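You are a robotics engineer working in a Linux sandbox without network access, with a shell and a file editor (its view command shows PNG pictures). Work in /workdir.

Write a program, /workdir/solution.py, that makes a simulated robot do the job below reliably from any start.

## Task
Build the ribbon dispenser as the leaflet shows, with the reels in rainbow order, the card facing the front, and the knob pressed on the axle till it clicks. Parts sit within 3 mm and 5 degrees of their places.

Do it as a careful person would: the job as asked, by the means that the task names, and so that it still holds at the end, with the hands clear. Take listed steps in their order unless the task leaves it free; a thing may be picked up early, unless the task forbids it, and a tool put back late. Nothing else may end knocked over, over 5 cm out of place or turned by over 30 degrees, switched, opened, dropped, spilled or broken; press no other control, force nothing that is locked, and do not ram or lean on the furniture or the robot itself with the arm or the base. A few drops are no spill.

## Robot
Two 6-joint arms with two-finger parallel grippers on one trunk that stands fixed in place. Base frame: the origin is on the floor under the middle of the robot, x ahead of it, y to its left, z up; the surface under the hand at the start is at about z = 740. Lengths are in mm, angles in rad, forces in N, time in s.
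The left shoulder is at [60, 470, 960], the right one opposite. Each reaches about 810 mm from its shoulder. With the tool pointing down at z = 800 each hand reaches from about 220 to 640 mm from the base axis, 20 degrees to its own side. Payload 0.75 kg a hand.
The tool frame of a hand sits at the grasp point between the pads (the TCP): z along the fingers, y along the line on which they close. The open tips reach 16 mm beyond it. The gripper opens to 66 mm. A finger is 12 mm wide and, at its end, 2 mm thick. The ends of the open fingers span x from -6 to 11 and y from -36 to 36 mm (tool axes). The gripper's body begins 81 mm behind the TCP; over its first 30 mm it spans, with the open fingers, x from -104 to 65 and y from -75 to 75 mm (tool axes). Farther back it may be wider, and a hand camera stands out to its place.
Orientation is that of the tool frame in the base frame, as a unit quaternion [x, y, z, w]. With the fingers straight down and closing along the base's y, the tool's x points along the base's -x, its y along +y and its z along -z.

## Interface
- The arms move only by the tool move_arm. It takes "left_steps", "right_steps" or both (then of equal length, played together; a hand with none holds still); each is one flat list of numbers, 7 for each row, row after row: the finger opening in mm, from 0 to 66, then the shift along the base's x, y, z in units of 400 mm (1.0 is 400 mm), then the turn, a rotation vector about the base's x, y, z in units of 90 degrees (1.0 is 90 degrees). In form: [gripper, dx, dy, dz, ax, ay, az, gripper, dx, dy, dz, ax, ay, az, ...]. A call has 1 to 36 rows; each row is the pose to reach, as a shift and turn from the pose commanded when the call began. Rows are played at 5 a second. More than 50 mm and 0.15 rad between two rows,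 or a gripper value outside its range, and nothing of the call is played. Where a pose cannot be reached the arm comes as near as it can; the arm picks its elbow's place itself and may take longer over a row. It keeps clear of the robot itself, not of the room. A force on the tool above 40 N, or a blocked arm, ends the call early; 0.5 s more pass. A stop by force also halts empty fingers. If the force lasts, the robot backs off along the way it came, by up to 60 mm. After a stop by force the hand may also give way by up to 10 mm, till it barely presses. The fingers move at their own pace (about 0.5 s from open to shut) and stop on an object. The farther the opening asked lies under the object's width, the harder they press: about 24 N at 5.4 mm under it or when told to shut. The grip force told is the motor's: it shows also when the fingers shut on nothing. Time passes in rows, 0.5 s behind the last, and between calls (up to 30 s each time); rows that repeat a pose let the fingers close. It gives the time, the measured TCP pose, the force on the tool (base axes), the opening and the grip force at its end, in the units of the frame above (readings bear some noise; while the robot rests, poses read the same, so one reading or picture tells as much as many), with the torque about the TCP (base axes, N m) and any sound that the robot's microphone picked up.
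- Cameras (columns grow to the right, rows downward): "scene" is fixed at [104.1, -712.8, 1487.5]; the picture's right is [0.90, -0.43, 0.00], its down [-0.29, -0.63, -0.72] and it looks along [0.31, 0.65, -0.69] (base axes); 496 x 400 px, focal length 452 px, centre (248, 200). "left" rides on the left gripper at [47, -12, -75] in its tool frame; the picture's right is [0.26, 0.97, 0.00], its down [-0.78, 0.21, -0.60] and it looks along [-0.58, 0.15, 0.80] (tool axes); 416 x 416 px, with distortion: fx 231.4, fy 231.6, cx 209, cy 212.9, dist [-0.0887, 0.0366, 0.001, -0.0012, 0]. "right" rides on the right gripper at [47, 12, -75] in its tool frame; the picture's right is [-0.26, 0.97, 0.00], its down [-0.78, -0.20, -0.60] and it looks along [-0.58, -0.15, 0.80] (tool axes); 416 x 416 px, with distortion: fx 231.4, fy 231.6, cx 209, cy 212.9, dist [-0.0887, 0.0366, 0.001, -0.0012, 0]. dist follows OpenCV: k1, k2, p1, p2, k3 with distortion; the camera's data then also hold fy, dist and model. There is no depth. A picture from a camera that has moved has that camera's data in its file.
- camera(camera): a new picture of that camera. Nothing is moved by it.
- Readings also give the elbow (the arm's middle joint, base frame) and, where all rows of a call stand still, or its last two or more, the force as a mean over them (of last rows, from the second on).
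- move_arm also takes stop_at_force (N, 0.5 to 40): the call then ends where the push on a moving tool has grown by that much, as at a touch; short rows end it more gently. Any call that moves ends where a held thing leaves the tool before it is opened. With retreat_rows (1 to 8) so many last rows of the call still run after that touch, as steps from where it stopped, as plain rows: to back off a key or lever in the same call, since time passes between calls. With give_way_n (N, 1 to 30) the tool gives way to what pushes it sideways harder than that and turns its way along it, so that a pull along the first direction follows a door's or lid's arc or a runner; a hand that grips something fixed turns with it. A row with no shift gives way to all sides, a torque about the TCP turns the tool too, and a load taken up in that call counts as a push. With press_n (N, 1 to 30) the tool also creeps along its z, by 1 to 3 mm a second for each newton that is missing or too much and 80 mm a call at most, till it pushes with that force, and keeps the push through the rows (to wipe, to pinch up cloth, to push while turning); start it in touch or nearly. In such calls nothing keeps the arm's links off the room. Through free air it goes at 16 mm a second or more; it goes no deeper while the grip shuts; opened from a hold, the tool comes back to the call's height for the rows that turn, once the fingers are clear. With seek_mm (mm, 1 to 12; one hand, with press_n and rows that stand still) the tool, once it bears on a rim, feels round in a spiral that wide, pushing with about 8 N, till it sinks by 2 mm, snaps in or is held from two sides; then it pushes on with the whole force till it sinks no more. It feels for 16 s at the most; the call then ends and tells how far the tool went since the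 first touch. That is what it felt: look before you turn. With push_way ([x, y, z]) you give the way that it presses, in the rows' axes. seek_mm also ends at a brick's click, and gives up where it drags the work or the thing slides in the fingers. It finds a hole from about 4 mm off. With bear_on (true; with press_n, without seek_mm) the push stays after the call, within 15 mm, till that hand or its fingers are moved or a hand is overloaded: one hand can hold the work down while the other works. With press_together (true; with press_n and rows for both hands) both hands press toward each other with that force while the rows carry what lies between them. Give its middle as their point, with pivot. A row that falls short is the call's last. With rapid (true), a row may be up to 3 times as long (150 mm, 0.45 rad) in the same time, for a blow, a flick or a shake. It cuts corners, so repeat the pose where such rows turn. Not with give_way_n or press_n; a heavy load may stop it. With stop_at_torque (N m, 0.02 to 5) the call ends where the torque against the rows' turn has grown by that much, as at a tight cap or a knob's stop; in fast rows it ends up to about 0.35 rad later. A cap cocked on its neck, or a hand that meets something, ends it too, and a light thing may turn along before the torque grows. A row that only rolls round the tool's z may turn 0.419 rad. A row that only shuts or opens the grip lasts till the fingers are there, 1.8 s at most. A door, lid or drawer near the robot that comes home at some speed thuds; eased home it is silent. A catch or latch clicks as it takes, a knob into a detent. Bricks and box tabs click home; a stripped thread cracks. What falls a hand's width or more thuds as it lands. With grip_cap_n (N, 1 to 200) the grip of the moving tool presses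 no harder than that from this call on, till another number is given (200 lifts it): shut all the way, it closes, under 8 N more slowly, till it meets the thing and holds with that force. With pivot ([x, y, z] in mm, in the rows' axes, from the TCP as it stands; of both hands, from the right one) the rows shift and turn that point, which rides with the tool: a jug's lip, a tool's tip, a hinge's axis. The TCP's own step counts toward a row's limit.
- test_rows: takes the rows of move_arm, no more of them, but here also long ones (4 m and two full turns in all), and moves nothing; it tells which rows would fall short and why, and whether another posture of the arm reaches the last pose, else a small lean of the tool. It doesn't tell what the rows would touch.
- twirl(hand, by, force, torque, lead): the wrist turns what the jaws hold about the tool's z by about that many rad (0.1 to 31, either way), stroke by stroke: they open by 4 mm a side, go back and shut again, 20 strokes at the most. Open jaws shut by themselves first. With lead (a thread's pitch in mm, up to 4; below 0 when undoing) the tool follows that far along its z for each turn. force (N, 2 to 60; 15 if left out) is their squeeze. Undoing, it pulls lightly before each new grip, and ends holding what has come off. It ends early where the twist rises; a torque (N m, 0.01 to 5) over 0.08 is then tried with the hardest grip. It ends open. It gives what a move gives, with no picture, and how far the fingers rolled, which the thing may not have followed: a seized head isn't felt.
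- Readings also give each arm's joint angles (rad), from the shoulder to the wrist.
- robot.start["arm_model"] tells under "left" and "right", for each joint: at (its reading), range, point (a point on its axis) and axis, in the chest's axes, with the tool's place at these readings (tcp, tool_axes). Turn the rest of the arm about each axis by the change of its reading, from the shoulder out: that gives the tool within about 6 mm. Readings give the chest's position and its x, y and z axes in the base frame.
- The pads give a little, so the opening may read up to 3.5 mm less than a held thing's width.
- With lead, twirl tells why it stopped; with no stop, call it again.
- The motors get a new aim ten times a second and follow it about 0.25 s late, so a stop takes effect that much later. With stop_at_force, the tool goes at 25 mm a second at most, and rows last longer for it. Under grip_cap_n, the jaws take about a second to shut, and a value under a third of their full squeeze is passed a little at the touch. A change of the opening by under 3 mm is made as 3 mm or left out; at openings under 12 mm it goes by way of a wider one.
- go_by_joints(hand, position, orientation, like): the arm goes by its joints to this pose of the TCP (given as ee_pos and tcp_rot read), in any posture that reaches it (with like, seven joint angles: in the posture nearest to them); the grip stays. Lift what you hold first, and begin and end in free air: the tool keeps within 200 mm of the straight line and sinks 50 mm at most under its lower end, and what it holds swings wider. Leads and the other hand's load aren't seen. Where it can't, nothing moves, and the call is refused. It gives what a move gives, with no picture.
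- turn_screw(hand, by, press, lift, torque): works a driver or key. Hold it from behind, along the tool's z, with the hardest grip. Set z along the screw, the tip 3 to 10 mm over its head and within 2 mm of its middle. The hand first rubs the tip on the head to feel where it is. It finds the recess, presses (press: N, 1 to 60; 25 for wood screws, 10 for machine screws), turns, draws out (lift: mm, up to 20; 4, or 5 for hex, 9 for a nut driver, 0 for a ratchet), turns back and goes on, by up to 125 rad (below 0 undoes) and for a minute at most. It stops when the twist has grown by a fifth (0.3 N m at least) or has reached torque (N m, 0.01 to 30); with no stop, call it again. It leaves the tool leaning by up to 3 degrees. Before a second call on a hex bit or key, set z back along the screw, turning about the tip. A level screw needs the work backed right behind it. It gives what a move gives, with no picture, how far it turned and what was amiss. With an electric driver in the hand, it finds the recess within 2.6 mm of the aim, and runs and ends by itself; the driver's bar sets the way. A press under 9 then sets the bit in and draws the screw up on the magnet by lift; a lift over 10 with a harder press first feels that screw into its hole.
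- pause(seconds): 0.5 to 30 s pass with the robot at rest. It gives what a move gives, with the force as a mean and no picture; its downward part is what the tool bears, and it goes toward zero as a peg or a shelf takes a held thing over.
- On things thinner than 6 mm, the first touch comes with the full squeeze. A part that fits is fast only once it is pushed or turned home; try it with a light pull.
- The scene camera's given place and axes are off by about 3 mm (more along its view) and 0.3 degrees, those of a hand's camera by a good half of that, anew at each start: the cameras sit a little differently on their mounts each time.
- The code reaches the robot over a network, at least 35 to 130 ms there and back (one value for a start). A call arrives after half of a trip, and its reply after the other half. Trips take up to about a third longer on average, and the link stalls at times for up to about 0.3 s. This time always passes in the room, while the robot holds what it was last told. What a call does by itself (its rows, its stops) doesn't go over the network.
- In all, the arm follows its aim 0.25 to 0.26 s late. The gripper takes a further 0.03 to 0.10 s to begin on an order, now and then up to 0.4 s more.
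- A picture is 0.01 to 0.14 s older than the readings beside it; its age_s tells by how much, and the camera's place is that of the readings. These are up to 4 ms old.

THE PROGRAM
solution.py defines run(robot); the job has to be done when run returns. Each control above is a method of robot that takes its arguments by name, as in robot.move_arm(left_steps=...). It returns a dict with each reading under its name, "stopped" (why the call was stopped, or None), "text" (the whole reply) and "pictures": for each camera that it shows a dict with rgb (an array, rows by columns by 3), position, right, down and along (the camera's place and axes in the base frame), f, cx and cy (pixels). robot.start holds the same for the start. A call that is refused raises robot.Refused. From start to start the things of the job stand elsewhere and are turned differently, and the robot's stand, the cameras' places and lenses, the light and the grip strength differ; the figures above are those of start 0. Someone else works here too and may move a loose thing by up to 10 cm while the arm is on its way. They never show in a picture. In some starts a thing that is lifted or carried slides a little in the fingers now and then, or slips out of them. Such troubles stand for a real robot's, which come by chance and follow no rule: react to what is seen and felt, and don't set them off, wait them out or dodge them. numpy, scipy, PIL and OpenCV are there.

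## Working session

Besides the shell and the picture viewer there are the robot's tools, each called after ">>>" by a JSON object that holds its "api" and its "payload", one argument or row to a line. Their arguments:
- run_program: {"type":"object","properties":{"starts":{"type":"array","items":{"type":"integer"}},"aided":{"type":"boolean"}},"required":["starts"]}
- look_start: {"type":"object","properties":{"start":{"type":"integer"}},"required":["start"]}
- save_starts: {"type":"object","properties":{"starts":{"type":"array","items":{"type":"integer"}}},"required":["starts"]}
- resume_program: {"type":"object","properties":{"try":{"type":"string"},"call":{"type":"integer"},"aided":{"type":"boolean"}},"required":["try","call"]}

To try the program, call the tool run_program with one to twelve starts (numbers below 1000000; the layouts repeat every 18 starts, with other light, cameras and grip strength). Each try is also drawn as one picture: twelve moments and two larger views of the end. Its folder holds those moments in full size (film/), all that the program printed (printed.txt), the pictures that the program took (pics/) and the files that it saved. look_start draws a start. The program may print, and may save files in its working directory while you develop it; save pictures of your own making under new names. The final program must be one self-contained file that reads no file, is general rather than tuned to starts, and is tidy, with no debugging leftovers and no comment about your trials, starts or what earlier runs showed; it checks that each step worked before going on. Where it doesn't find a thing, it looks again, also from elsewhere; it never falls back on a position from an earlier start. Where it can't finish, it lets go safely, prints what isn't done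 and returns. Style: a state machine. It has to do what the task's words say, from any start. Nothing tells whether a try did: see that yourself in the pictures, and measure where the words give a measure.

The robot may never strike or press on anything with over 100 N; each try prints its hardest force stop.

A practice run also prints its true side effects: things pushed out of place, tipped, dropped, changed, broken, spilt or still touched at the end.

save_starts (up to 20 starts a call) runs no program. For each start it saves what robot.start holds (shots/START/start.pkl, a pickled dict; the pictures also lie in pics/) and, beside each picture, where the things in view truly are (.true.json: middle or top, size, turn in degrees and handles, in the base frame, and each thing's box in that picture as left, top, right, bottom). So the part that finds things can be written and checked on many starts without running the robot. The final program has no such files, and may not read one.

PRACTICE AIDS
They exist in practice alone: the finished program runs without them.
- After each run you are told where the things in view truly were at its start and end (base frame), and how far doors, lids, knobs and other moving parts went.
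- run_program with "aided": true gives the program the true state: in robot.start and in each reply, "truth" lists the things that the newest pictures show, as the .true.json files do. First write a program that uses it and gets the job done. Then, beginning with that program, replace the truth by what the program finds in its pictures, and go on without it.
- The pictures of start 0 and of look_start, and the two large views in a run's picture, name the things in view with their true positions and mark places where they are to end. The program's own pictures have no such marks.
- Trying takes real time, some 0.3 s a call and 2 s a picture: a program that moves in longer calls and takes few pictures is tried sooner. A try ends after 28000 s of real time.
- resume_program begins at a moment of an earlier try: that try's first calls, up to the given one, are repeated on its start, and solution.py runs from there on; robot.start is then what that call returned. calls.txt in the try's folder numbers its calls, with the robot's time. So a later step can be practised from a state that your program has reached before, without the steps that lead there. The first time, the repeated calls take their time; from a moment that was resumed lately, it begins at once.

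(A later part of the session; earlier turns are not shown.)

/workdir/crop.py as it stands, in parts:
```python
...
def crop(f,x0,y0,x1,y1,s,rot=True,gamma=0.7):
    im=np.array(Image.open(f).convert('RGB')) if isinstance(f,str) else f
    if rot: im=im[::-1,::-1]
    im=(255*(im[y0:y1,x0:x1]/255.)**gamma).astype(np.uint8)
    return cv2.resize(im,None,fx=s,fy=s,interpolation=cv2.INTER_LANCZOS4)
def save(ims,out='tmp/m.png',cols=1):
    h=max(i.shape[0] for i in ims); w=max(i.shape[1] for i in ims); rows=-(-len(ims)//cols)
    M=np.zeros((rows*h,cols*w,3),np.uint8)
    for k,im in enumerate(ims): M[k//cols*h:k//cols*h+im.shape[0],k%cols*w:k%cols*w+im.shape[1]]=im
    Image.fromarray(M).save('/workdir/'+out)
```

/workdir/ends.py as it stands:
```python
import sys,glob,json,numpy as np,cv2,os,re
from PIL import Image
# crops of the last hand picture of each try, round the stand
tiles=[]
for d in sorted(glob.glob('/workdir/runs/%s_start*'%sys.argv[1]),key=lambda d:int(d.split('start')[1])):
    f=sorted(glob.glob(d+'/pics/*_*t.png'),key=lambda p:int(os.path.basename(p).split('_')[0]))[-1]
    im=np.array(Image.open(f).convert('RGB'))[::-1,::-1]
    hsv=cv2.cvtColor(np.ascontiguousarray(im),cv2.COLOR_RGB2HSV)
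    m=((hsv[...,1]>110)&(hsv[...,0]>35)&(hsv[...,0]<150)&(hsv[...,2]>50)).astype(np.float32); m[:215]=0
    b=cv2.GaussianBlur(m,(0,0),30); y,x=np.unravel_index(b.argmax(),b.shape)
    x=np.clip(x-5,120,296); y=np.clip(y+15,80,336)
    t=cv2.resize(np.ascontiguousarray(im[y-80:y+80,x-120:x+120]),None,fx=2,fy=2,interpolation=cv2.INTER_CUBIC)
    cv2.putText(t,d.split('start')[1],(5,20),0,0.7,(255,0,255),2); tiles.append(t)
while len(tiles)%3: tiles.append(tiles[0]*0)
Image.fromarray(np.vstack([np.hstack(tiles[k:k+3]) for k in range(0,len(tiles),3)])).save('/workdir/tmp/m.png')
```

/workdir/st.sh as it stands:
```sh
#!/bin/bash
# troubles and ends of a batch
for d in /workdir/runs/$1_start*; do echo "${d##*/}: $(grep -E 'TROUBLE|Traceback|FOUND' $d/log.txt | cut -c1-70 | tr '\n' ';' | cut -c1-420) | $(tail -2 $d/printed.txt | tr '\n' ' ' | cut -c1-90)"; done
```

>>> {"api": "run_program", "payload": {
  "starts": [83,84,85,86,87,88,89,90,91,92,93,94]
}}

```text
start 83: the program ran to its end; ended at 1688 s after 1340 calls; force stops 0; side effects: none; picture: runs/057_start83/film.png
truly, at the start (base frame, mm): ribbon stand middle [409.0, 12.0, 776.0], turned 161.0 degrees; ribbon reel middle [465.0, 329.0, 772.0], turned 179.0 degrees; ribbon reel middle [370.0, 270.0, 772.0], turned 179.0 degrees; ribbon reel middle [464.0, 209.0, 772.0], turned 179.0 degrees; ribbon reel middle [371.0, 390.0, 772.0], turned 179.0 degrees; ribbon reel middle [369.0, 210.0, 772.0], turned 179.0 degrees; ribbon reel middle [465.0, 269.0, 772.0], turned 179.0 degrees; ribbon reel middle [370.0, 330.0, 772.0], turned 179.0 degrees; ribbon reel middle [466.0, 389.0, 772.0], turned 179.0 degrees; plywood divider middle [472.0, -196.0, 782.0], turned -2.0 degrees;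 plywood divider middle [471.0, -234.0, 782.0], turned -2.0 degrees; plywood divider middle [469.0, -272.0, 782.0], turned -2.0 degrees; plywood divider middle [467.0, -310.0, 782.0], turned -2.0 degrees; plywood divider middle [466.0, -348.0, 782.0], turned -2.0 degrees; plywood divider middle [464.0, -386.0, 782.0], turned -2.0 degrees; plywood divider middle [463.0, -424.0, 782.0], turned -2.0 degrees
truly, at the end (base frame, mm): ribbon stand middle [312.0, 5.0, 776.0], turned -91.0 degrees; ribbon reel middle [334.0, 92.0, 781.0], turned 179.0 degrees; ribbon reel middle [335.0, 68.0, 781.0], turned 180.0 degrees; ribbon reel middle [335.0, 42.0, 780.0], turned 179.0 degrees; ribbon reel middle [333.0, 17.0, 781.0], turned 179.0 degrees; ribbon reel middle [334.0, -8.0, 781.0], turned 179.0 degrees; ribbon reel middle [333.0, -33.0, 781.0], turned 179.0 degrees; ribbon reel middle [331.0, -59.0, 781.0], turned -1.0 degrees; ribbon reel middle [333.0, -84.0, 781.0], turned -1.0 degrees; plywood divider middle [334.0, 80.0, 790.0], turned 0.0 degrees; plywood divider middle [334.0, 54.0, 790.0], turned -1.0 degrees; plywood divider middle [333.0, 30.0, 790.0], turned 0.0 degrees; plywood divider middle [333.0, 2.0, 791.0], turned -1.0 degrees; plywood divider middle [333.0, -23.0, 791.0], turned -1.0 degrees; plywood divider middle [333.0, -45.0, 790.0], turned -1.0 degrees; plywood divider middle [332.0, -70.0, 790.0], turned -1.0 degrees
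The dispenser is built.
calls 1340 sim 1688 s, real 1181 s

start 84: the program ran to its end; ended at 1739 s after 1406 calls; force stops 0; side effects: none; picture: runs/057_start84/film.png
truly, at the start (base frame, mm): ribbon stand middle [478.0, 65.0, 776.0], turned 34.0 degrees; ribbon reel middle [582.0, 403.0, 772.0], turned 180.0 degrees; ribbon reel middle [486.0, 344.0, 772.0], turned 180.0 degrees; ribbon reel middle [581.0, 283.0, 772.0], turned 180.0 degrees; ribbon reel middle [487.0, 464.0, 772.0], turned 180.0 degrees; ribbon reel middle [486.0, 284.0, 772.0], turned 180.0 degrees; ribbon reel middle [581.0, 343.0, 772.0], turned 180.0 degrees; ribbon reel middle [487.0, 404.0, 772.0], turned 180.0 degrees; ribbon reel middle [582.0, 463.0, 772.0], turned 180.0 degrees; plywood divider middle [582.0, -105.0, 782.0], turned -5.0 degrees; plywood divider middle [579.0, -143.0, 782.0], turned -5.0 degrees; plywood divider middle [576.0, -181.0, 782.0], turned -5.0 degrees; plywood divider middle [573.0, -219.0, 782.0], turned -5.0 degrees; plywood divider middle [570.0, -257.0, 782.0], turned -5.0 degrees; plywood divider middle [566.0, -294.0, 782.0], turned -5.0 degrees; plywood divider middle [563.0, -332.0, 782.0], turned -5.0 degrees
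truly, at the end (base frame, mm): ribbon stand middle [439.0, 89.0, 776.0], turned -103.0 degrees; ribbon reel middle [480.0, 170.0, 781.0], turned -14.0 degrees; ribbon reel middle [474.0, 145.0, 781.0], turned -13.0 degrees; ribbon reel middle [469.0, 120.0, 781.0], turned 167.0 degrees; ribbon reel middle [463.0, 96.0, 781.0], turned -13.0 degrees; ribbon reel middle [456.0, 71.0, 780.0], turned -13.0 degrees; ribbon reel middle [451.0, 47.0, 781.0], turned 167.0 degrees; ribbon reel middle [445.0, 24.0, 780.0], turned -13.0 degrees; ribbon reel middle [440.0, -1.0, 781.0], turned 167.0 degrees; plywood divider middle [477.0, 157.0, 790.0], turned 166.0 degrees; plywood divider middle [472.0, 133.0, 790.0], turned 167.0 degrees; plywood divider middle [466.0, 108.0, 790.0], turned 167.0 degrees; plywood divider middle [460.0, 84.0, 790.0], turned 167.0 degrees; plywood divider middle [455.0, 62.0, 791.0], turned 167.0 degrees; plywood divider middle [449.0, 35.0, 790.0], turned 167.0 degrees; plywood divider middle [443.0, 11.0, 790.0], turned 167.0 degrees
Trouble: the knob did not click.
The dispenser is built.
calls 1406 sim 1739 s, real 1193 s

start 85: the program ran to its end; ended at 1570 s after 1306 calls; force stops 0; side effects: none; picture: runs/057_start85/film.png
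truly, at the start (base frame, mm): ribbon stand middle [385.0, -105.0, 776.0], turned 38.0 degrees; ribbon reel middle [470.0, 207.0, 772.0], turned 179.0 degrees; ribbon reel middle [374.0, 148.0, 772.0], turned 179.0 degrees; ribbon reel middle [469.0, 87.0, 772.0], turned 179.0 degrees; ribbon reel middle [376.0, 268.0, 772.0], turned 179.0 degrees; ribbon reel middle [374.0, 88.0, 772.0], turned 179.0 degrees; ribbon reel middle [469.0, 147.0, 772.0], turned 179.0 degrees; ribbon reel middle [375.0, 208.0, 772.0], turned 179.0 degrees; ribbon reel middle [471.0, 267.0, 772.0], turned 179.0 degrees; plywood divider middle [464.0, -343.0, 782.0], turned 0.0 degrees; plywood divider middle [464.0, -381.0, 782.0], turned 0.0 degrees; plywood divider middle [464.0, -419.0, 782.0], turned 0.0 degrees; plywood divider middle [463.0, -457.0, 782.0], turned 0.0 degrees; plywood divider middle [463.0, -495.0, 782.0], turned 0.0 degrees; plywood divider middle [463.0, -533.0, 782.0], turned 0.0 degrees; plywood divider middle [463.0, -571.0, 782.0], turned 0.0 degrees
truly, at the end (base frame, mm): ribbon stand middle [368.0, -129.0, 776.0], turned -59.0 degrees; ribbon reel middle [341.0, -42.0, 781.0], turned -149.0 degrees; ribbon reel middle [353.0, -64.0, 781.0], turned -148.0 degrees; ribbon reel middle [366.0, -86.0, 781.0], turned -148.0 degrees; ribbon reel middle [380.0, -106.0, 780.0], turned -148.0 degrees; ribbon reel middle [393.0, -129.0, 781.0], turned -148.0 degrees; ribbon reel middle [407.0, -150.0, 781.0], turned -149.0 degrees; ribbon reel middle [432.0, -193.0, 781.0], turned -148.0 degrees; plywood divider middle [347.0, -54.0, 790.0], turned 31.0 degrees; plywood divider middle [360.0, -75.0, 790.0], turned 32.0 degrees; plywood divider middle [373.0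, -97.0, 790.0], turned 32.0 degrees; plywood divider middle [386.0, -118.0, 790.0], turned 32.0 degrees; plywood divider middle [399.0, -139.0, 790.0], turned 31.0 degrees; plywood divider middle [413.0, -161.0, 790.0], turned 31.0 degrees; plywood divider middle [426.0, -182.0, 790.0], turned 31.0 degrees; axle rod middle [388.0, -120.0, 780.0], turned -149.0 degrees
The dispenser is built.
calls 1306 sim 1570 s, real 1095 s

start 86: the program ran to its end; ended at 1715 s after 1348 calls; force stops 0; side effects: none; picture: runs/057_start86/film.png
truly, at the start (base frame, mm): ribbon stand middle [425.0, -132.0, 776.0], turned 55.0 degrees; ribbon reel middle [521.0, 189.0, 772.0], turned 179.0 degrees; ribbon reel middle [425.0, 130.0, 772.0], turned 179.0 degrees; ribbon reel middle [519.0, 69.0, 772.0], turned 179.0 degrees; ribbon reel middle [427.0, 250.0, 772.0], turned 179.0 degrees; ribbon reel middle [424.0, 70.0, 772.0], turned 179.0 degrees; ribbon reel middle [520.0, 129.0, 772.0], turned 179.0 degrees; ribbon reel middle [426.0, 190.0, 772.0], turned 179.0 degrees; ribbon reel middle [522.0, 249.0, 772.0], turned 179.0 degrees; plywood divider middle [527.0, -334.0, 782.0], turned -1.0 degrees; plywood divider middle [527.0, -372.0, 782.0], turned -1.0 degrees; plywood divider middle [526.0, -410.0, 782.0], turned -1.0 degrees; plywood divider middle [525.0, -448.0, 782.0], turned -1.0 degrees; plywood divider middle [524.0, -486.0, 782.0], turned -1.0 degrees; plywood divider middle [524.0, -524.0, 782.0], turned -1.0 degrees; plywood divider middle [523.0, -562.0, 782.0], turned -1.0 degrees
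truly, at the end (base frame, mm): ribbon stand middle [387.0, -94.0, 776.0], turned -61.0 degrees; ribbon reel middle [364.0, -7.0, 780.0], turned -152.0 degrees; ribbon reel middle [375.0, -30.0, 781.0], turned -152.0 degrees; ribbon reel middle [387.0, -51.0, 781.0], turned -151.0 degrees; ribbon reel middle [401.0, -73.0, 780.0], turned -151.0 degrees; ribbon reel middle [412.0, -94.0, 781.0], turned -151.0 degrees; plywood divider middle [369.0, -16.0, 791.0], turned 29.0 degrees; plywood divider middle [381.0, -40.0, 790.0], turned 29.0 degrees; plywood divider middle [394.0, -62.0, 790.0], turned 29.0 degrees; plywood divider middle [406.0, -84.0, 790.0], turned 29.0 degrees; plywood divider middle [417.0, -105.0, 790.0], turned 29.0 degrees; plywood divider middle [430.0, -128.0, 790.0], turned 29.0 degrees; plywood divider middle [441.0, -150.0, 790.0], turned 28.0 degrees; guide bar middle [365.0, -106.0, 773.0], turned -61.0 degrees; name card middle [346.0, -117.0, 769.0], turned -61.0 degrees; axle knob middle [350.0, 17.0, 780.0], turned -152.0 degrees
The dispenser is built.
calls 1348 sim 1715 s, real 1159 s

start 87: the program ran to its end; ended at 1698 s after 1445 calls; force stops 0; side effects: none; picture: runs/057_start87/film.png
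truly, at the start (base frame, mm): ribbon stand middle [512.0, -54.0, 776.0], turned -11.0 degrees; ribbon reel middle [629.0, 269.0, 772.0], turned -179.0 degrees; ribbon reel middle [535.0, 207.0, 772.0], turned -179.0 degrees; ribbon reel middle [632.0, 149.0, 772.0], turned -179.0 degrees; ribbon reel middle [532.0, 327.0, 772.0], turned -179.0 degrees; ribbon reel middle [537.0, 147.0, 772.0], turned -179.0 degrees; ribbon reel middle [630.0, 209.0, 772.0], turned -179.0 degrees; ribbon reel middle [534.0, 267.0, 772.0], turned -179.0 degrees; ribbon reel middle [627.0, 329.0, 772.0], turned -179.0 degrees; plywood divider middle [640.0, -202.0, 782.0], turned -7.0 degrees; plywood divider middle [636.0, -240.0, 782.0], turned -7.0 degrees; plywood divider middle [632.0, -277.0, 782.0], turned -7.0 degrees; plywood divider middle [627.0, -315.0, 782.0], turned -7.0 degrees; plywood divider middle [623.0, -353.0, 782.0], turned -7.0 degrees; plywood divider middle [619.0, -391.0, 782.0], turned -7.0 degrees; plywood divider middle [614.0, -428.0, 782.0], turned -7.0 degrees
truly, at the end (base frame, mm): ribbon stand middle [536.0, -26.0, 776.0], turned -81.0 degrees; ribbon reel middle [547.0, 38.0, 781.0], turned -171.0 degrees; ribbon reel middle [552.0, 14.0, 781.0], turned -171.0 degrees; ribbon reel middle [556.0, -11.0, 781.0], turned -171.0 degrees; ribbon reel middle [560.0, -35.0, 781.0], turned -171.0 degrees; ribbon reel middle [572.0, -109.0, 781.0], turned -171.0 degrees; plywood divider middle [550.0, 27.0, 790.0], turned 9.0 degrees; plywood divider middle [554.0, 2.0, 790.0], turned 8.0 degrees; plywood divider middle [558.0, -23.0, 790.0], turned 9.0 degrees; plywood divider middle [562.0, -48.0, 790.0], turned 9.0 degrees; plywood divider middle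 [569.0, -97.0, 790.0], turned 9.0 degrees; guide bar middle [512.0, -31.0, 773.0], turned -81.0 degrees; name card middle [490.0, -33.0, 769.0], turned -81.0 degrees; divider board middle [519.0, -312.0, 753.0], turned -98.0 degrees; reel board middle [543.0, 245.0, 748.0], turned -88.0 degrees
Trouble: the fingers do not get round the yellow reel.
The dispenser is built.
calls 1445 sim 1698 s, real 1145 s

start 88: the program ran to its end; ended at 1562 s after 1349 calls; force stops 0; side effects: none; picture: runs/057_start88/film.png
truly, at the start (base frame, mm): ribbon stand middle [444.0, 34.0, 776.0], turned -56.0 degrees; ribbon reel middle [526.0, 345.0, 772.0], turned 180.0 degrees; ribbon reel middle [431.0, 285.0, 772.0], turned 180.0 degrees; ribbon reel middle [526.0, 225.0, 772.0], turned 180.0 degrees; ribbon reel middle [431.0, 405.0, 772.0], turned 180.0 degrees; ribbon reel middle [431.0, 225.0, 772.0], turned 180.0 degrees; ribbon reel middle [526.0, 285.0, 772.0], turned 180.0 degrees; ribbon reel middle [431.0, 345.0, 772.0], turned 180.0 degrees; ribbon reel middle [526.0, 405.0, 772.0], turned 180.0 degrees; plywood divider middle [541.0, -151.0, 782.0], turned -4.0 degrees; plywood divider middle [538.0, -189.0, 782.0], turned -4.0 degrees; plywood divider middle [535.0, -227.0, 782.0], turned -4.0 degrees; plywood divider middle [533.0, -265.0, 782.0], turned -4.0 degrees; plywood divider middle [530.0, -303.0, 782.0], turned -4.0 degrees; plywood divider middle [527.0, -341.0, 782.0], turned -4.0 degrees; plywood divider middle [525.0, -379.0, 782.0], turned -4.0 degrees
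truly, at the end (base frame, mm): ribbon stand middle [433.0, 33.0, 776.0], turned -67.0 degrees; ribbon reel middle [419.0, 121.0, 781.0], turned -157.0 degrees; ribbon reel middle [430.0, 98.0, 780.0], turned -157.0 degrees; ribbon reel middle [439.0, 75.0, 780.0], turned -157.0 degrees; ribbon reel middle [448.0, 52.0, 781.0], turned 23.0 degrees; ribbon reel middle [457.0, 29.0, 781.0], turned -157.0 degrees; ribbon reel middle [468.0, 6.0, 781.0], turned -157.0 degrees; plywood divider middle [424.0, 110.0, 790.0], turned 23.0 degrees; plywood divider middle [434.0, 87.0, 790.0], turned 23.0 degrees; plywood divider middle [443.0, 64.0, 790.0], turned 23.0 degrees; plywood divider middle [453.0, 41.0, 790.0], turned 23.0 degrees; plywood divider middle [463.0, 18.0, 790.0], turned 23.0 degrees; plywood divider middle [472.0, -5.0, 790.0], turned 23.0 degrees; plywood divider middle [482.0, -28.0, 790.0], turned -157.0 degrees; axle rod middle [454.0, 38.0, 780.0], turned -157.0 degrees; guide bar middle [411.0, 23.0, 773.0], turned -67.0 degrees
The dispenser is built.
calls 1349 sim 1562 s, real 1063 s

start 89: the program ran to its end; ended at 1654 s after 1401 calls; force stops 0; side effects: none; picture: runs/057_start89/film.png
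truly, at the start (base frame, mm): ribbon stand middle [493.0, -130.0, 776.0], turned 162.0 degrees; ribbon reel middle [584.0, 206.0, 772.0], turned -178.0 degrees; ribbon reel middle [491.0, 143.0, 772.0], turned -178.0 degrees; ribbon reel middle [588.0, 86.0, 772.0], turned -178.0 degrees; ribbon reel middle [487.0, 263.0, 772.0], turned -178.0 degrees; ribbon reel middle [493.0, 83.0, 772.0], turned -178.0 degrees; ribbon reel middle [586.0, 146.0, 772.0], turned -178.0 degrees; ribbon reel middle [489.0, 203.0, 772.0], turned -178.0 degrees; ribbon reel middle [582.0, 266.0, 772.0], turned -178.0 degrees; plywood divider middle [576.0, -265.0, 782.0], turned 2.0 degrees; plywood divider middle [577.0, -303.0, 782.0], turned 2.0 degrees; plywood divider middle [579.0, -341.0, 782.0], turned 2.0 degrees; plywood divider middle [580.0, -379.0, 782.0], turned 2.0 degrees; plywood divider middle [582.0, -417.0, 782.0], turned 2.0 degrees; plywood divider middle [583.0, -454.0, 782.0], turned 2.0 degrees; plywood divider middle [585.0, -492.0, 782.0], turned 2.0 degrees
truly, at the end (base frame, mm): ribbon stand middle [450.0, -94.0, 776.0], turned -101.0 degrees; ribbon reel middle [488.0, -13.0, 781.0], turned -12.0 degrees; ribbon reel middle [483.0, -37.0, 781.0], turned -12.0 degrees; ribbon reel middle [479.0, -62.0, 781.0], turned -11.0 degrees; ribbon reel middle [473.0, -87.0, 781.0], turned -12.0 degrees; ribbon reel middle [469.0, -110.0, 780.0], turned -11.0 degrees; ribbon reel middle [462.0, -134.0, 781.0], turned -11.0 degrees; ribbon reel middle [458.0, -160.0, 781.0], turned -11.0 degrees; ribbon reel middle [454.0, -185.0, 781.0], turned -11.0 degrees; plywood divider middle [485.0, -25.0, 790.0], turned 168.0 degrees; plywood divider middle [480.0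, -49.0, 790.0], turned 169.0 degrees; plywood divider middle [475.0, -74.0, 790.0], turned 168.0 degrees; plywood divider middle [470.0, -100.0, 791.0], turned 169.0 degrees; plywood divider middle [465.0, -125.0, 791.0], turned 169.0 degrees; plywood divider middle [460.0, -147.0, 790.0], turned -12.0 degrees; plywood divider middle [456.0, -172.0, 790.0], turned -12.0 degrees
The dispenser is built.
calls 1401 sim 1654 s, real 1171 s

start 90: the program ran to its end; ended at 1687 s after 1379 calls; force stops 0; side effects: none; picture: runs/057_start90/film.png
truly, at the start (base frame, mm): ribbon stand middle [409.0, -47.0, 776.0], turned 149.0 degrees; ribbon reel middle [515.0, 331.0, 772.0], turned 179.0 degrees; ribbon reel middle [419.0, 272.0, 772.0], turned 179.0 degrees; ribbon reel middle [514.0, 211.0, 772.0], turned 179.0 degrees; ribbon reel middle [420.0, 392.0, 772.0], turned 179.0 degrees; ribbon reel middle [419.0, 212.0, 772.0], turned 179.0 degrees; ribbon reel middle [514.0, 271.0, 772.0], turned 179.0 degrees; ribbon reel middle [420.0, 332.0, 772.0], turned 179.0 degrees; ribbon reel middle [515.0, 391.0, 772.0], turned 179.0 degrees; plywood divider middle [525.0, -212.0, 782.0], turned 2.0 degrees; plywood divider middle [526.0, -250.0, 782.0], turned 2.0 degrees; plywood divider middle [528.0, -288.0, 782.0], turned 2.0 degrees; plywood divider middle [529.0, -326.0, 782.0], turned 2.0 degrees; plywood divider middle [530.0, -364.0, 782.0], turned 2.0 degrees; plywood divider middle [532.0, -402.0, 782.0], turned 2.0 degrees; plywood divider middle [533.0, -440.0, 782.0], turned 2.0 degrees
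truly, at the end (base frame, mm): ribbon stand middle [456.0, 32.0, 776.0], turned -106.0 degrees; ribbon reel middle [502.0, 110.0, 780.0], turned -17.0 degrees; ribbon reel middle [494.0, 86.0, 781.0], turned -16.0 degrees; ribbon reel middle [488.0, 62.0, 781.0], turned -16.0 degrees; ribbon reel middle [480.0, 37.0, 781.0], turned -16.0 degrees; ribbon reel middle [474.0, 14.0, 780.0], turned 164.0 degrees; ribbon reel middle [467.0, -10.0, 781.0], turned 164.0 degrees; ribbon reel middle [459.0, -34.0, 780.0], turned 164.0 degrees; ribbon reel middle [451.0, -58.0, 781.0], turned 164.0 degrees; plywood divider middle [497.0, 98.0, 790.0], turned 164.0 degrees; plywood divider middle [490.0, 74.0, 790.0], turned 164.0 degrees; plywood divider middle [484.0, 50.0, 790.0], turned 164.0 degrees; plywood divider middle [477.0, 26.0, 790.0], turned 164.0 degrees; plywood divider middle [470.0, 2.0, 790.0], turned 164.0 degrees; plywood divider middle [462.0, -22.0, 790.0], turned 164.0 degrees; plywood divider middle [455.0, -46.0, 790.0], turned 164.0 degrees
The dispenser is built.
calls 1379 sim 1687 s, real 1141 s

start 91: the program ran to its end; ended at 1605 s after 1389 calls; force stops 0; side effects: none; picture: runs/057_start91/film.png
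truly, at the start (base frame, mm): ribbon stand middle [499.0, -89.0, 776.0], turned -166.0 degrees; ribbon reel middle [586.0, 207.0, 772.0], turned 180.0 degrees; ribbon reel middle [490.0, 148.0, 772.0], turned 180.0 degrees; ribbon reel middle [585.0, 87.0, 772.0], turned 180.0 degrees; ribbon reel middle [491.0, 268.0, 772.0], turned 180.0 degrees; ribbon reel middle [490.0, 88.0, 772.0], turned 180.0 degrees; ribbon reel middle [585.0, 147.0, 772.0], turned 180.0 degrees; ribbon reel middle [491.0, 208.0, 772.0], turned 180.0 degrees; ribbon reel middle [586.0, 267.0, 772.0], turned 180.0 degrees; plywood divider middle [563.0, -259.0, 782.0], turned 0.0 degrees; plywood divider middle [563.0, -297.0, 782.0], turned 0.0 degrees; plywood divider middle [563.0, -335.0, 782.0], turned 0.0 degrees; plywood divider middle [562.0, -373.0, 782.0], turned 0.0 degrees; plywood divider middle [562.0, -411.0, 782.0], turned 0.0 degrees; plywood divider middle [562.0, -449.0, 782.0], turned 0.0 degrees; plywood divider middle [562.0, -487.0, 782.0], turned 0.0 degrees
truly, at the end (base frame, mm): ribbon stand middle [435.0, -92.0, 776.0], turned -106.0 degrees; ribbon reel middle [477.0, -14.0, 781.0], turned -16.0 degrees; ribbon reel middle [471.0, -37.0, 780.0], turned -16.0 degrees; ribbon reel middle [465.0, -62.0, 781.0], turned -15.0 degrees; ribbon reel middle [459.0, -85.0, 781.0], turned -16.0 degrees; ribbon reel middle [452.0, -110.0, 781.0], turned -16.0 degrees; ribbon reel middle [445.0, -134.0, 781.0], turned -16.0 degrees; ribbon reel middle [437.0, -158.0, 781.0], turned -16.0 degrees; ribbon reel middle [430.0, -182.0, 781.0], turned -16.0 degrees; plywood divider middle [475.0, -26.0, 790.0], turned 164.0 degrees; plywood divider middle [468.0, -50.0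, 790.0], turned 164.0 degrees; plywood divider middle [461.0, -74.0, 790.0], turned 164.0 degrees; plywood divider middle [455.0, -100.0, 791.0], turned 164.0 degrees; plywood divider middle [448.0, -124.0, 791.0], turned 164.0 degrees; plywood divider middle [441.0, -146.0, 790.0], turned 164.0 degrees; plywood divider middle [434.0, -170.0, 790.0], turned 164.0 degrees
The dispenser is built.
calls 1389 sim 1605 s, real 1115 s

start 92: the program ran to its end; ended at 1710 s after 1381 calls; force stops 0; side effects: none; picture: runs/057_start92/film.png
truly, at the start (base frame, mm): ribbon stand middle [435.0, -125.0, 776.0], turned -22.0 degrees; ribbon reel middle [526.0, 210.0, 772.0], turned -180.0 degrees; ribbon reel middle [431.0, 150.0, 772.0], turned -180.0 degrees; ribbon reel middle [526.0, 90.0, 772.0], turned -180.0 degrees; ribbon reel middle [431.0, 270.0, 772.0], turned -180.0 degrees; ribbon reel middle [431.0, 90.0, 772.0], turned -180.0 degrees; ribbon reel middle [526.0, 150.0, 772.0], turned -180.0 degrees; ribbon reel middle [431.0, 210.0, 772.0], turned -180.0 degrees; ribbon reel middle [526.0, 270.0, 772.0], turned -180.0 degrees; plywood divider middle [520.0, -280.0, 782.0], turned 3.0 degrees; plywood divider middle [522.0, -318.0, 782.0], turned 3.0 degrees; plywood divider middle [524.0, -356.0, 782.0], turned 3.0 degrees; plywood divider middle [526.0, -394.0, 782.0], turned 3.0 degrees; plywood divider middle [528.0, -432.0, 782.0], turned 3.0 degrees; plywood divider middle [530.0, -470.0, 782.0], turned 3.0 degrees; plywood divider middle [532.0, -508.0, 782.0], turned 3.0 degrees
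truly, at the end (base frame, mm): ribbon stand middle [410.0, -102.0, 776.0], turned -65.0 degrees; ribbon reel middle [391.0, -14.0, 781.0], turned -155.0 degrees; ribbon reel middle [404.0, -36.0, 781.0], turned -155.0 degrees; ribbon reel middle [413.0, -60.0, 781.0], turned -155.0 degrees; ribbon reel middle [424.0, -82.0, 781.0], turned -155.0 degrees; ribbon reel middle [433.0, -104.0, 780.0], turned -156.0 degrees; ribbon reel middle [444.0, -127.0, 781.0], turned -155.0 degrees; ribbon reel middle [457.0, -149.0, 781.0], turned -155.0 degrees; ribbon reel middle [467.0, -171.0, 780.0], turned -155.0 degrees; plywood divider middle [397.0, -25.0, 790.0], turned 25.0 degrees; plywood divider middle [408.0, -48.0, 790.0], turned 25.0 degrees; plywood divider middle [417.0, -68.0, 791.0], turned 25.0 degrees; plywood divider middle [430.0, -95.0, 791.0], turned 25.0 degrees; plywood divider middle [441.0, -118.0, 791.0], turned 25.0 degrees; plywood divider middle [451.0, -138.0, 790.0], turned 25.0 degrees; plywood divider middle [461.0, -161.0, 790.0], turned -155.0 degrees
The dispenser is built.
calls 1381 sim 1710 s, real 1170 s

start 93: the program ran to its end; ended at 1675 s after 1408 calls; force stops 0; side effects: none; picture: runs/057_start93/film.png
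truly, at the start (base frame, mm): ribbon stand middle [503.0, -91.0, 776.0], turned -154.0 degrees; ribbon reel middle [572.0, 221.0, 772.0], turned -178.0 degrees; ribbon reel middle [479.0, 157.0, 772.0], turned -178.0 degrees; ribbon reel middle [577.0, 101.0, 772.0], turned -178.0 degrees; ribbon reel middle [475.0, 277.0, 772.0], turned -178.0 degrees; ribbon reel middle [482.0, 97.0, 772.0], turned -178.0 degrees; ribbon reel middle [574.0, 161.0, 772.0], turned -178.0 degrees; ribbon reel middle [477.0, 217.0, 772.0], turned -178.0 degrees; ribbon reel middle [570.0, 281.0, 772.0], turned -178.0 degrees; plywood divider middle [578.0, -244.0, 782.0], turned -2.0 degrees; plywood divider middle [577.0, -282.0, 782.0], turned -2.0 degrees; plywood divider middle [575.0, -320.0, 782.0], turned -2.0 degrees; plywood divider middle [574.0, -358.0, 782.0], turned -2.0 degrees; plywood divider middle [572.0, -396.0, 782.0], turned -2.0 degrees; plywood divider middle [571.0, -434.0, 782.0], turned -2.0 degrees; plywood divider middle [569.0, -472.0, 782.0], turned -2.0 degrees
truly, at the end (base frame, mm): ribbon stand middle [455.0, -79.0, 776.0], turned -101.0 degrees; ribbon reel middle [491.0, 4.0, 781.0], turned -10.0 degrees; ribbon reel middle [488.0, -21.0, 780.0], turned -10.0 degrees; ribbon reel middle [483.0, -45.0, 781.0], turned -10.0 degrees; ribbon reel middle [478.0, -70.0, 781.0], turned -10.0 degrees; ribbon reel middle [474.0, -95.0, 780.0], turned -11.0 degrees; ribbon reel middle [469.0, -120.0, 781.0], turned -11.0 degrees; ribbon reel middle [464.0, -143.0, 781.0], turned -11.0 degrees; ribbon reel middle [458.0, -168.0, 781.0], turned -11.0 degrees; plywood divider middle [489.0, -9.0, 790.0], turned 169.0 degrees; plywood divider middle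 [485.0, -33.0, 790.0], turned 169.0 degrees; plywood divider middle [480.0, -58.0, 790.0], turned 169.0 degrees; plywood divider middle [476.0, -82.0, 790.0], turned 170.0 degrees; plywood divider middle [471.0, -107.0, 790.0], turned 169.0 degrees; plywood divider middle [466.0, -131.0, 790.0], turned -11.0 degrees; plywood divider middle [462.0, -156.0, 790.0], turned -11.0 degrees
The dispenser is built.
calls 1408 sim 1675 s, real 1199 s

start 94: the program ran to its end; ended at 1699 s after 1437 calls; force stops 0; side effects: none; picture: runs/057_start94/film.png
truly, at the start (base frame, mm): ribbon stand middle [540.0, -135.0, 776.0], turned -82.0 degrees; ribbon reel middle [572.0, 173.0, 772.0], turned -180.0 degrees; ribbon reel middle [477.0, 113.0, 772.0], turned -180.0 degrees; ribbon reel middle [573.0, 53.0, 772.0], turned -180.0 degrees; ribbon reel middle [476.0, 233.0, 772.0], turned -180.0 degrees; ribbon reel middle [478.0, 53.0, 772.0], turned -180.0 degrees; ribbon reel middle [572.0, 113.0, 772.0], turned -180.0 degrees; ribbon reel middle [477.0, 173.0, 772.0], turned -180.0 degrees; ribbon reel middle [571.0, 233.0, 772.0], turned -180.0 degrees; plywood divider middle [578.0, -310.0, 782.0], turned 3.0 degrees; plywood divider middle [581.0, -348.0, 782.0], turned 3.0 degrees; plywood divider middle [583.0, -386.0, 782.0], turned 3.0 degrees; plywood divider middle [585.0, -424.0, 782.0], turned 3.0 degrees; plywood divider middle [587.0, -462.0, 782.0], turned 3.0 degrees; plywood divider middle [589.0, -500.0, 782.0], turned 3.0 degrees; plywood divider middle [591.0, -538.0, 782.0], turned 3.0 degrees
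truly, at the end (base frame, mm): ribbon stand middle [421.0, -121.0, 776.0], turned -80.0 degrees; ribbon reel middle [427.0, -32.0, 781.0], turned 10.0 degrees; ribbon reel middle [431.0, -56.0, 781.0], turned 10.0 degrees; ribbon reel middle [434.0, -81.0, 780.0], turned 10.0 degrees; ribbon reel middle [440.0, -105.0, 781.0], turned -171.0 degrees; ribbon reel middle [444.0, -130.0, 781.0], turned -170.0 degrees; ribbon reel middle [449.0, -154.0, 780.0], turned -170.0 degrees; ribbon reel middle [453.0, -180.0, 781.0], turned -170.0 degrees; ribbon reel middle [456.0, -205.0, 781.0], turned -170.0 degrees; plywood divider middle [429.0, -44.0, 790.0], turned 10.0 degrees; plywood divider middle [433.0, -68.0, 790.0], turned 10.0 degrees; plywood divider middle [437.0, -93.0, 790.0], turned 10.0 degrees; plywood divider middle [441.0, -117.0, 790.0], turned 10.0 degrees; plywood divider middle [446.0, -142.0, 790.0], turned 10.0 degrees; plywood divider middle [450.0, -167.0, 790.0], turned -170.0 degrees; plywood divider middle [455.0, -191.0, 790.0], turned 10.0 degrees
The dispenser is built.
calls 1437 sim 1699 s, real 1169 s
```

```bash
cd /workdir; ./st.sh 057 | cut -c1-220 | head -60; python3 ends.py 057
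```

```text
057_start83:  | The dispenser is built. calls 1340 sim 1688 s, real 1181 s 
057_start84: [1195] TROUBLE the knob did not click; | The dispenser is built. calls 1406 sim 1739 s, real 1193 s 
057_start85:  | The dispenser is built. calls 1306 sim 1570 s, real 1095 s 
057_start86:  | The dispenser is built. calls 1348 sim 1715 s, real 1159 s 
057_start87: [205] TROUBLE the fingers do not get round the yellow reel; | The dispenser is built. calls 1445 sim 1698 s, real 1145 s 
057_start88:  | The dispenser is built. calls 1349 sim 1562 s, real 1063 s 
057_start89:  | The dispenser is built. calls 1401 sim 1654 s, real 1171 s 
057_start90:  | The dispenser is built. calls 1379 sim 1687 s, real 1141 s 
057_start91:  | The dispenser is built. calls 1389 sim 1605 s, real 1115 s 
057_start92:  | The dispenser is built. calls 1381 sim 1710 s, real 1170 s 
057_start93:  | The dispenser is built. calls 1408 sim 1675 s, real 1199 s 
057_start94:  | The dispenser is built. calls 1437 sim 1699 s, real 1169 s 
```

View /workdir/tmp/m.png

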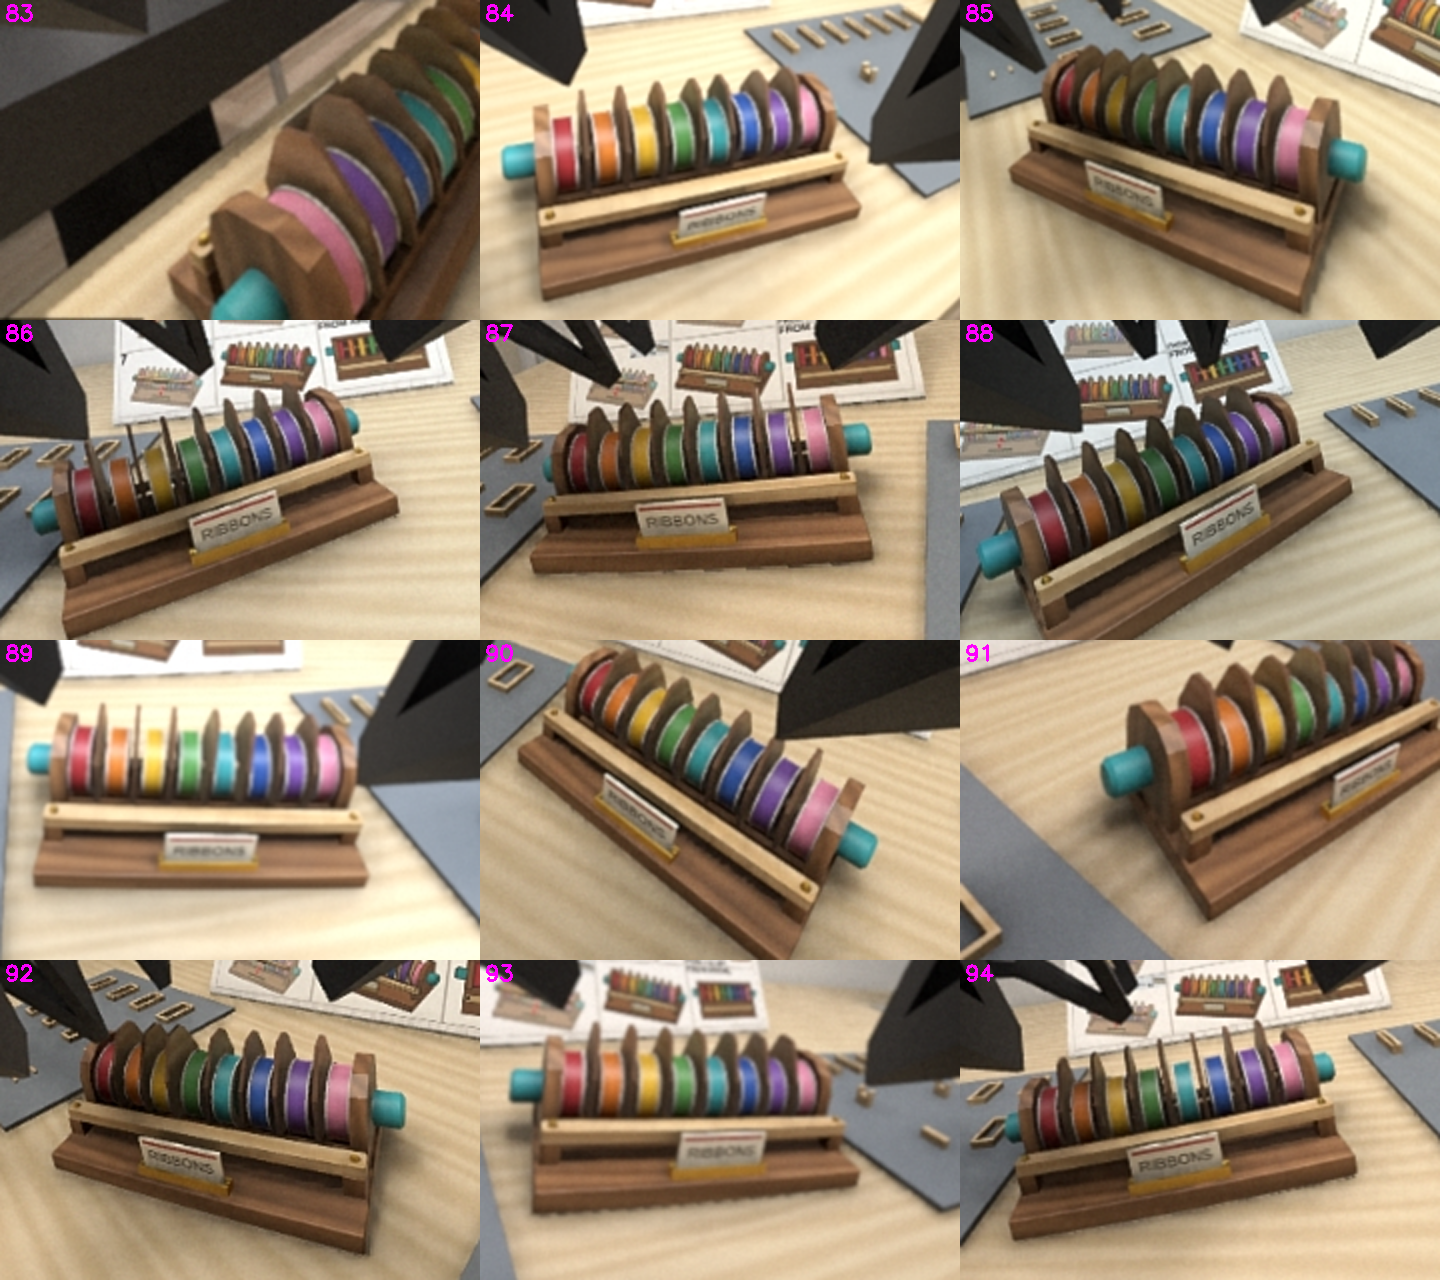

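```bash
cd /workdir; ls runs/057_start83/film runs/057_start83/pics | tail -12; ls runs/057_start83; tail -30 runs/057_start83/log.txt | cut -c1-200; cat ends.py
```

```text
969_left.json
969_left.png
976_right.json
976_right.png
977_left.json
977_left.png
982_right.json
982_right.png
983_left.json
983_left.png
999_left.json
999_left.png
calls.txt
ck
film
film.png
log.txt
ov
pics
printed.txt
rec.pkl
solution.py
[1323]   fit STAND score 0.69 n 466 moved [-0.1 -0.2  0.1] r[-0. -0. -0.] sd [0.2 0.2 0.3] r[0.1 0.1 0.1] 0.36s
[1323]   fit CARD score 0.74 n 49 moved [-0.1  0.1  0.1] r[-0.   0.1 -0.1] sd [0.4 0.1 0.6] r[0.2 0.6 0.3] 0.10s
[1323]   fit CARD score 0.74 n 49 moved [-0.1  0.1  0.1] r[-0.   0.1 -0.1] sd [0.4 0.1 0.6] r[0.2 0.6 0.3] 0.05s
[1323]   fit CARD score 0.70 n 32 moved [ 0.2 -0.2 -0.2] r[-0.1  0.2  0.2] sd [0.5 0.5 0.4] r[0.6 0.7 0.5] 0.06s
[1323]   fit CARD score 0.74 n 49 moved [-0.1  0.1  0.1] r[-0.   0.1 -0.1] sd [0.4 0.1 0.6] r[0.2 0.6 0.3] 0.04s
[1323]   fit CARD score 0.75 n 29 moved [ 0.3 -0.  -1.2] r[-0.   0.6  0.1] sd [0.8 0.6 0.7] r[0.6 1.6 0.5] 0.09s
[1323]   fit CARD score 0.70 n 49 moved [-0.8  0.   0.2] r[ 0.   1.2 -0. ] sd [0.8 0.2 1.9] r[0.2 1.4 0.3] 0.09s
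[1323]   fit CARD score 0.71 n 31 moved [ 0.4 -0.3 -0.6] r[-0.2  0.3  0.1] sd [0.6 0.5 0.5] r[0.6 0.9 0.5] 0.05s
[1323] FOLLOW card 1 0.84 0.00 | 0.92 0.12 | 0.90 0.17 | 0.82 0.13 [ 0.1  0.1 -0. ] r[-0.   0.3 -0.1]
[1324]   glide left by [-0.7 -0.2 -3.2] err [ 0.9  0.5 -1.4] r[ 0.2 -0.1  0. ] lead [ 0.5 -2.3  3.9] F [ 2.4 -2.6  3.1] w 0.5
[1325]   glide left by [-0.9 -0.5 -1.8] err [ 1.3 -0.1  0.7] r[-0.1 -0.2 -0. ] lead [-0.2 -1.9  2.5] F [ 1.5 -2.   4.3] w 0.5
[1326]   glide left by [-1.3  0.1 -3.9] err [ 0.6 -0.3  0.6] r[-0.  -0.2 -0.1] lead [ 0.  -1.7  2.3] F [ 1.5 -1.8  3.2] w 0.5
[1326] GATE card [ 0.3  0.6 11.6]
[1327]   glide left by [-0.6  0.3 -3.3] err [-1.3  0.5 -1.3] r[0.2 0.3 0.2] lead [ 1.6 -2.4  3.9] F [-1.1  3.8  4. ] w 0.5
[1328]   glide left by [ 1.3 -0.5 -1.9] err [-0.2  0.5  0.3] r[0.2 0.2 0. ] lead [ 1.  -2.6  2.8] F [-1.1  3.3  3. ] w 0.5
[1329]   glide left by [ 0.2 -0.5 -3.6] err [ 0.4  0.1 -0.8] r[-0.1  0.1 -0.1] lead [ 0.6 -2.4  3.9] F [-0.6  0.6  4.8] w 0.5
[1330]   glide left by [-0.4 -0.1 -2.4] err [0.4 0.1 1.4] r[-0.1  0.1 -0.1] lead [ 0.4 -2.5  2. ] F [-1.6  3.2  9.4] w 0.5
[1330] DOWN card [-0.1  0.3 -0.1]
[1330] ===== let_go card t=1667 real 1173
[1331]   grip left 13.5 -> 13.7 0.0 hand moved [ 0.3  0.  -0.1] r[ 0.  -0.  -0.1]
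[1332]   glide left by [ 0.  0. 10.] err [-0.8  1.  -4. ] r[ 0.1  0.1 -0.1] lead [ 3.5 -7.5 21.8] F [ 4.6 -9.6 -5.3] w 13.7
[1333]   glide left by [ 0.8 -1.  55.9] err [-2.6  3.9 -6.4] r[ 0.7  0.3 -0.1] lead [ 4.7 -8.9 26.6] F [-0.3  1.1 -6.1] w 13.7
[1334]   glide left by [ 0.  0. 50.] err [0.  0.1 0.8] r[ 0.1  0.1 -0. ] lead [ 3.5 -6.5 26.1] F [-1.5 -0.2 -5.5] w 66.1
[1334] ===== confirm card t=1674 real 1177
[1336]   fit STAND score 0.73 n 460 moved [-0.  -0.3 -0.1] r[ 0. -0.  0.] sd [0.3 0.2 0.4] r[0.1 0.1 0.1] 0.19s
[1336] SEATED card right [[87 43 64]]
[1336] ===== choose  t=1676 real 1178
[1336] ===== finish  t=1676 real 1178
[1337]   travel left [260. 400. 990.] margin 86 err [ 2.1 -1.2 -4. ] r[ 0.1  0.9 -0.2]
[1339]   travel right [ 260. -400.  990.] margin 86 err [-0.1  1.6 -2.7] r[-0.1  1.1  0.6]
import sys,glob,json,numpy as np,cv2,os,re
from PIL import Image
# crops of the last hand picture of each try, round the stand
tiles=[]
for d in sorted(glob.glob('/workdir/runs/%s_start*'%sys.argv[1]),key=lambda d:int(d.split('start')[1])):
    f=sorted(glob.glob(d+'/pics/*_*t.png'),key=lambda p:int(os.path.basename(p).split('_')[0]))[-1]
    im=np.array(Image.open(f).convert('RGB'))[::-1,::-1]
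    hsv=cv2.cvtColor(np.ascontiguousarray(im),cv2.COLOR_RGB2HSV)
    m=((hsv[...,1]>110)&(hsv[...,0]>35)&(hsv[...,0]<150)&(hsv[...,2]>50)).astype(np.float32); m[:215]=0
    b=cv2.GaussianBlur(m,(0,0),30); y,x=np.unravel_index(b.argmax(),b.shape)
    x=np.clip(x-5,120,296); y=np.clip(y+15,80,336)
    t=cv2.resize(np.ascontiguousarray(im[y-80:y+80,x-120:x+120]),None,fx=2,fy=2,interpolation=cv2.INTER_CUBIC)
    cv2.putText(t,d.split('start')[1],(5,20),0,0.7,(255,0,255),2); tiles.append(t)
while len(tiles)%3: tiles.append(tiles[0]*0)
Image.fromarray(np.vstack([np.hstack(tiles[k:k+3]) for k in range(0,len(tiles),3)])).save('/workdir/tmp/m.png')
```

View /workdir/runs/057_start83/film.png

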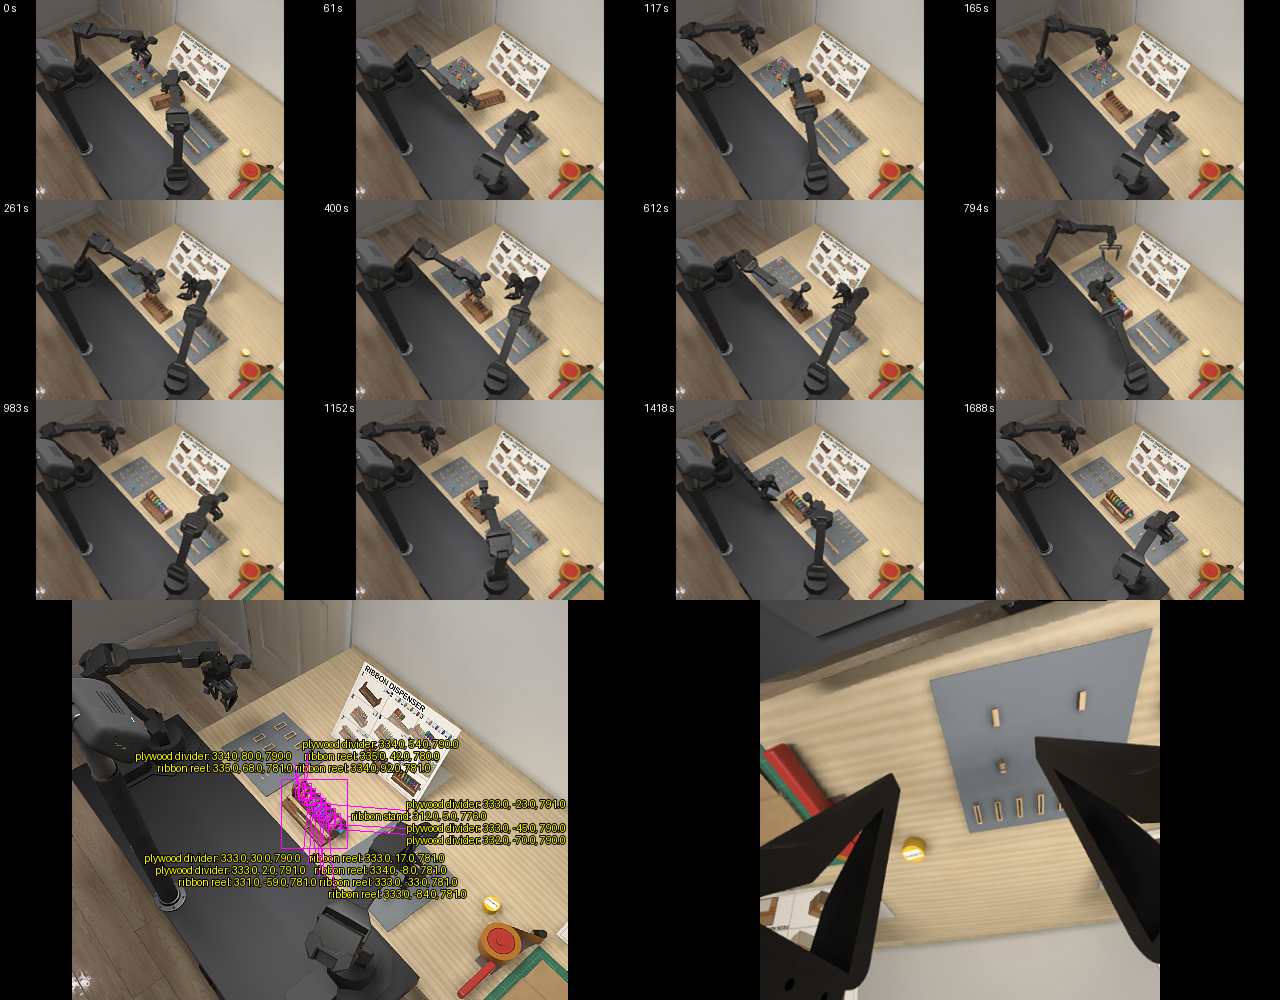

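```bash
cd /workdir; ls runs/057_start83/film; ls runs/057_start83/pics/*.png | sed 's/.*\///' | sort -n | tail -3; python3 - <<E
from PIL import Image
import glob,os
fs=sorted(glob.glob('runs/057_start83/pics/*_*t.png'),key=lambda p:int(os.path.basename(p).split('_')[0]))[-1]
a=Image.open(fs).convert('RGB').rotate(180).resize((700,700),Image.LANCZOS)
f=sorted(glob.glob('runs/057_start83/film/*'))
print(f[-3:])
s=[x for x in f if 'scene' in x] or f
b=Image.open(s[-1]).convert('RGB'); print(b.size)
b=b.crop((195,165,295,265)).resize((700,700),Image.LANCZOS)
m=Image.new('RGB',(1400,700)); m.paste(a,(0,0)); m.paste(b,(700,0)); m.save('tmp/m.png')
E
```

```text
00_0s.png
01_61s.png
02_117s.png
03_165s.png
04_261s.png
05_400s.png
06_612s.png
07_794s.png
08_983s.png
09_1152s.png
10_1418s.png
11_1688s.png
1387_left.png
1388_right.png
1401_right.png
['runs/057_start83/film/09_1152s.png', 'runs/057_start83/film/10_1418s.png', 'runs/057_start83/film/11_1688s.png']
(640, 400)
```

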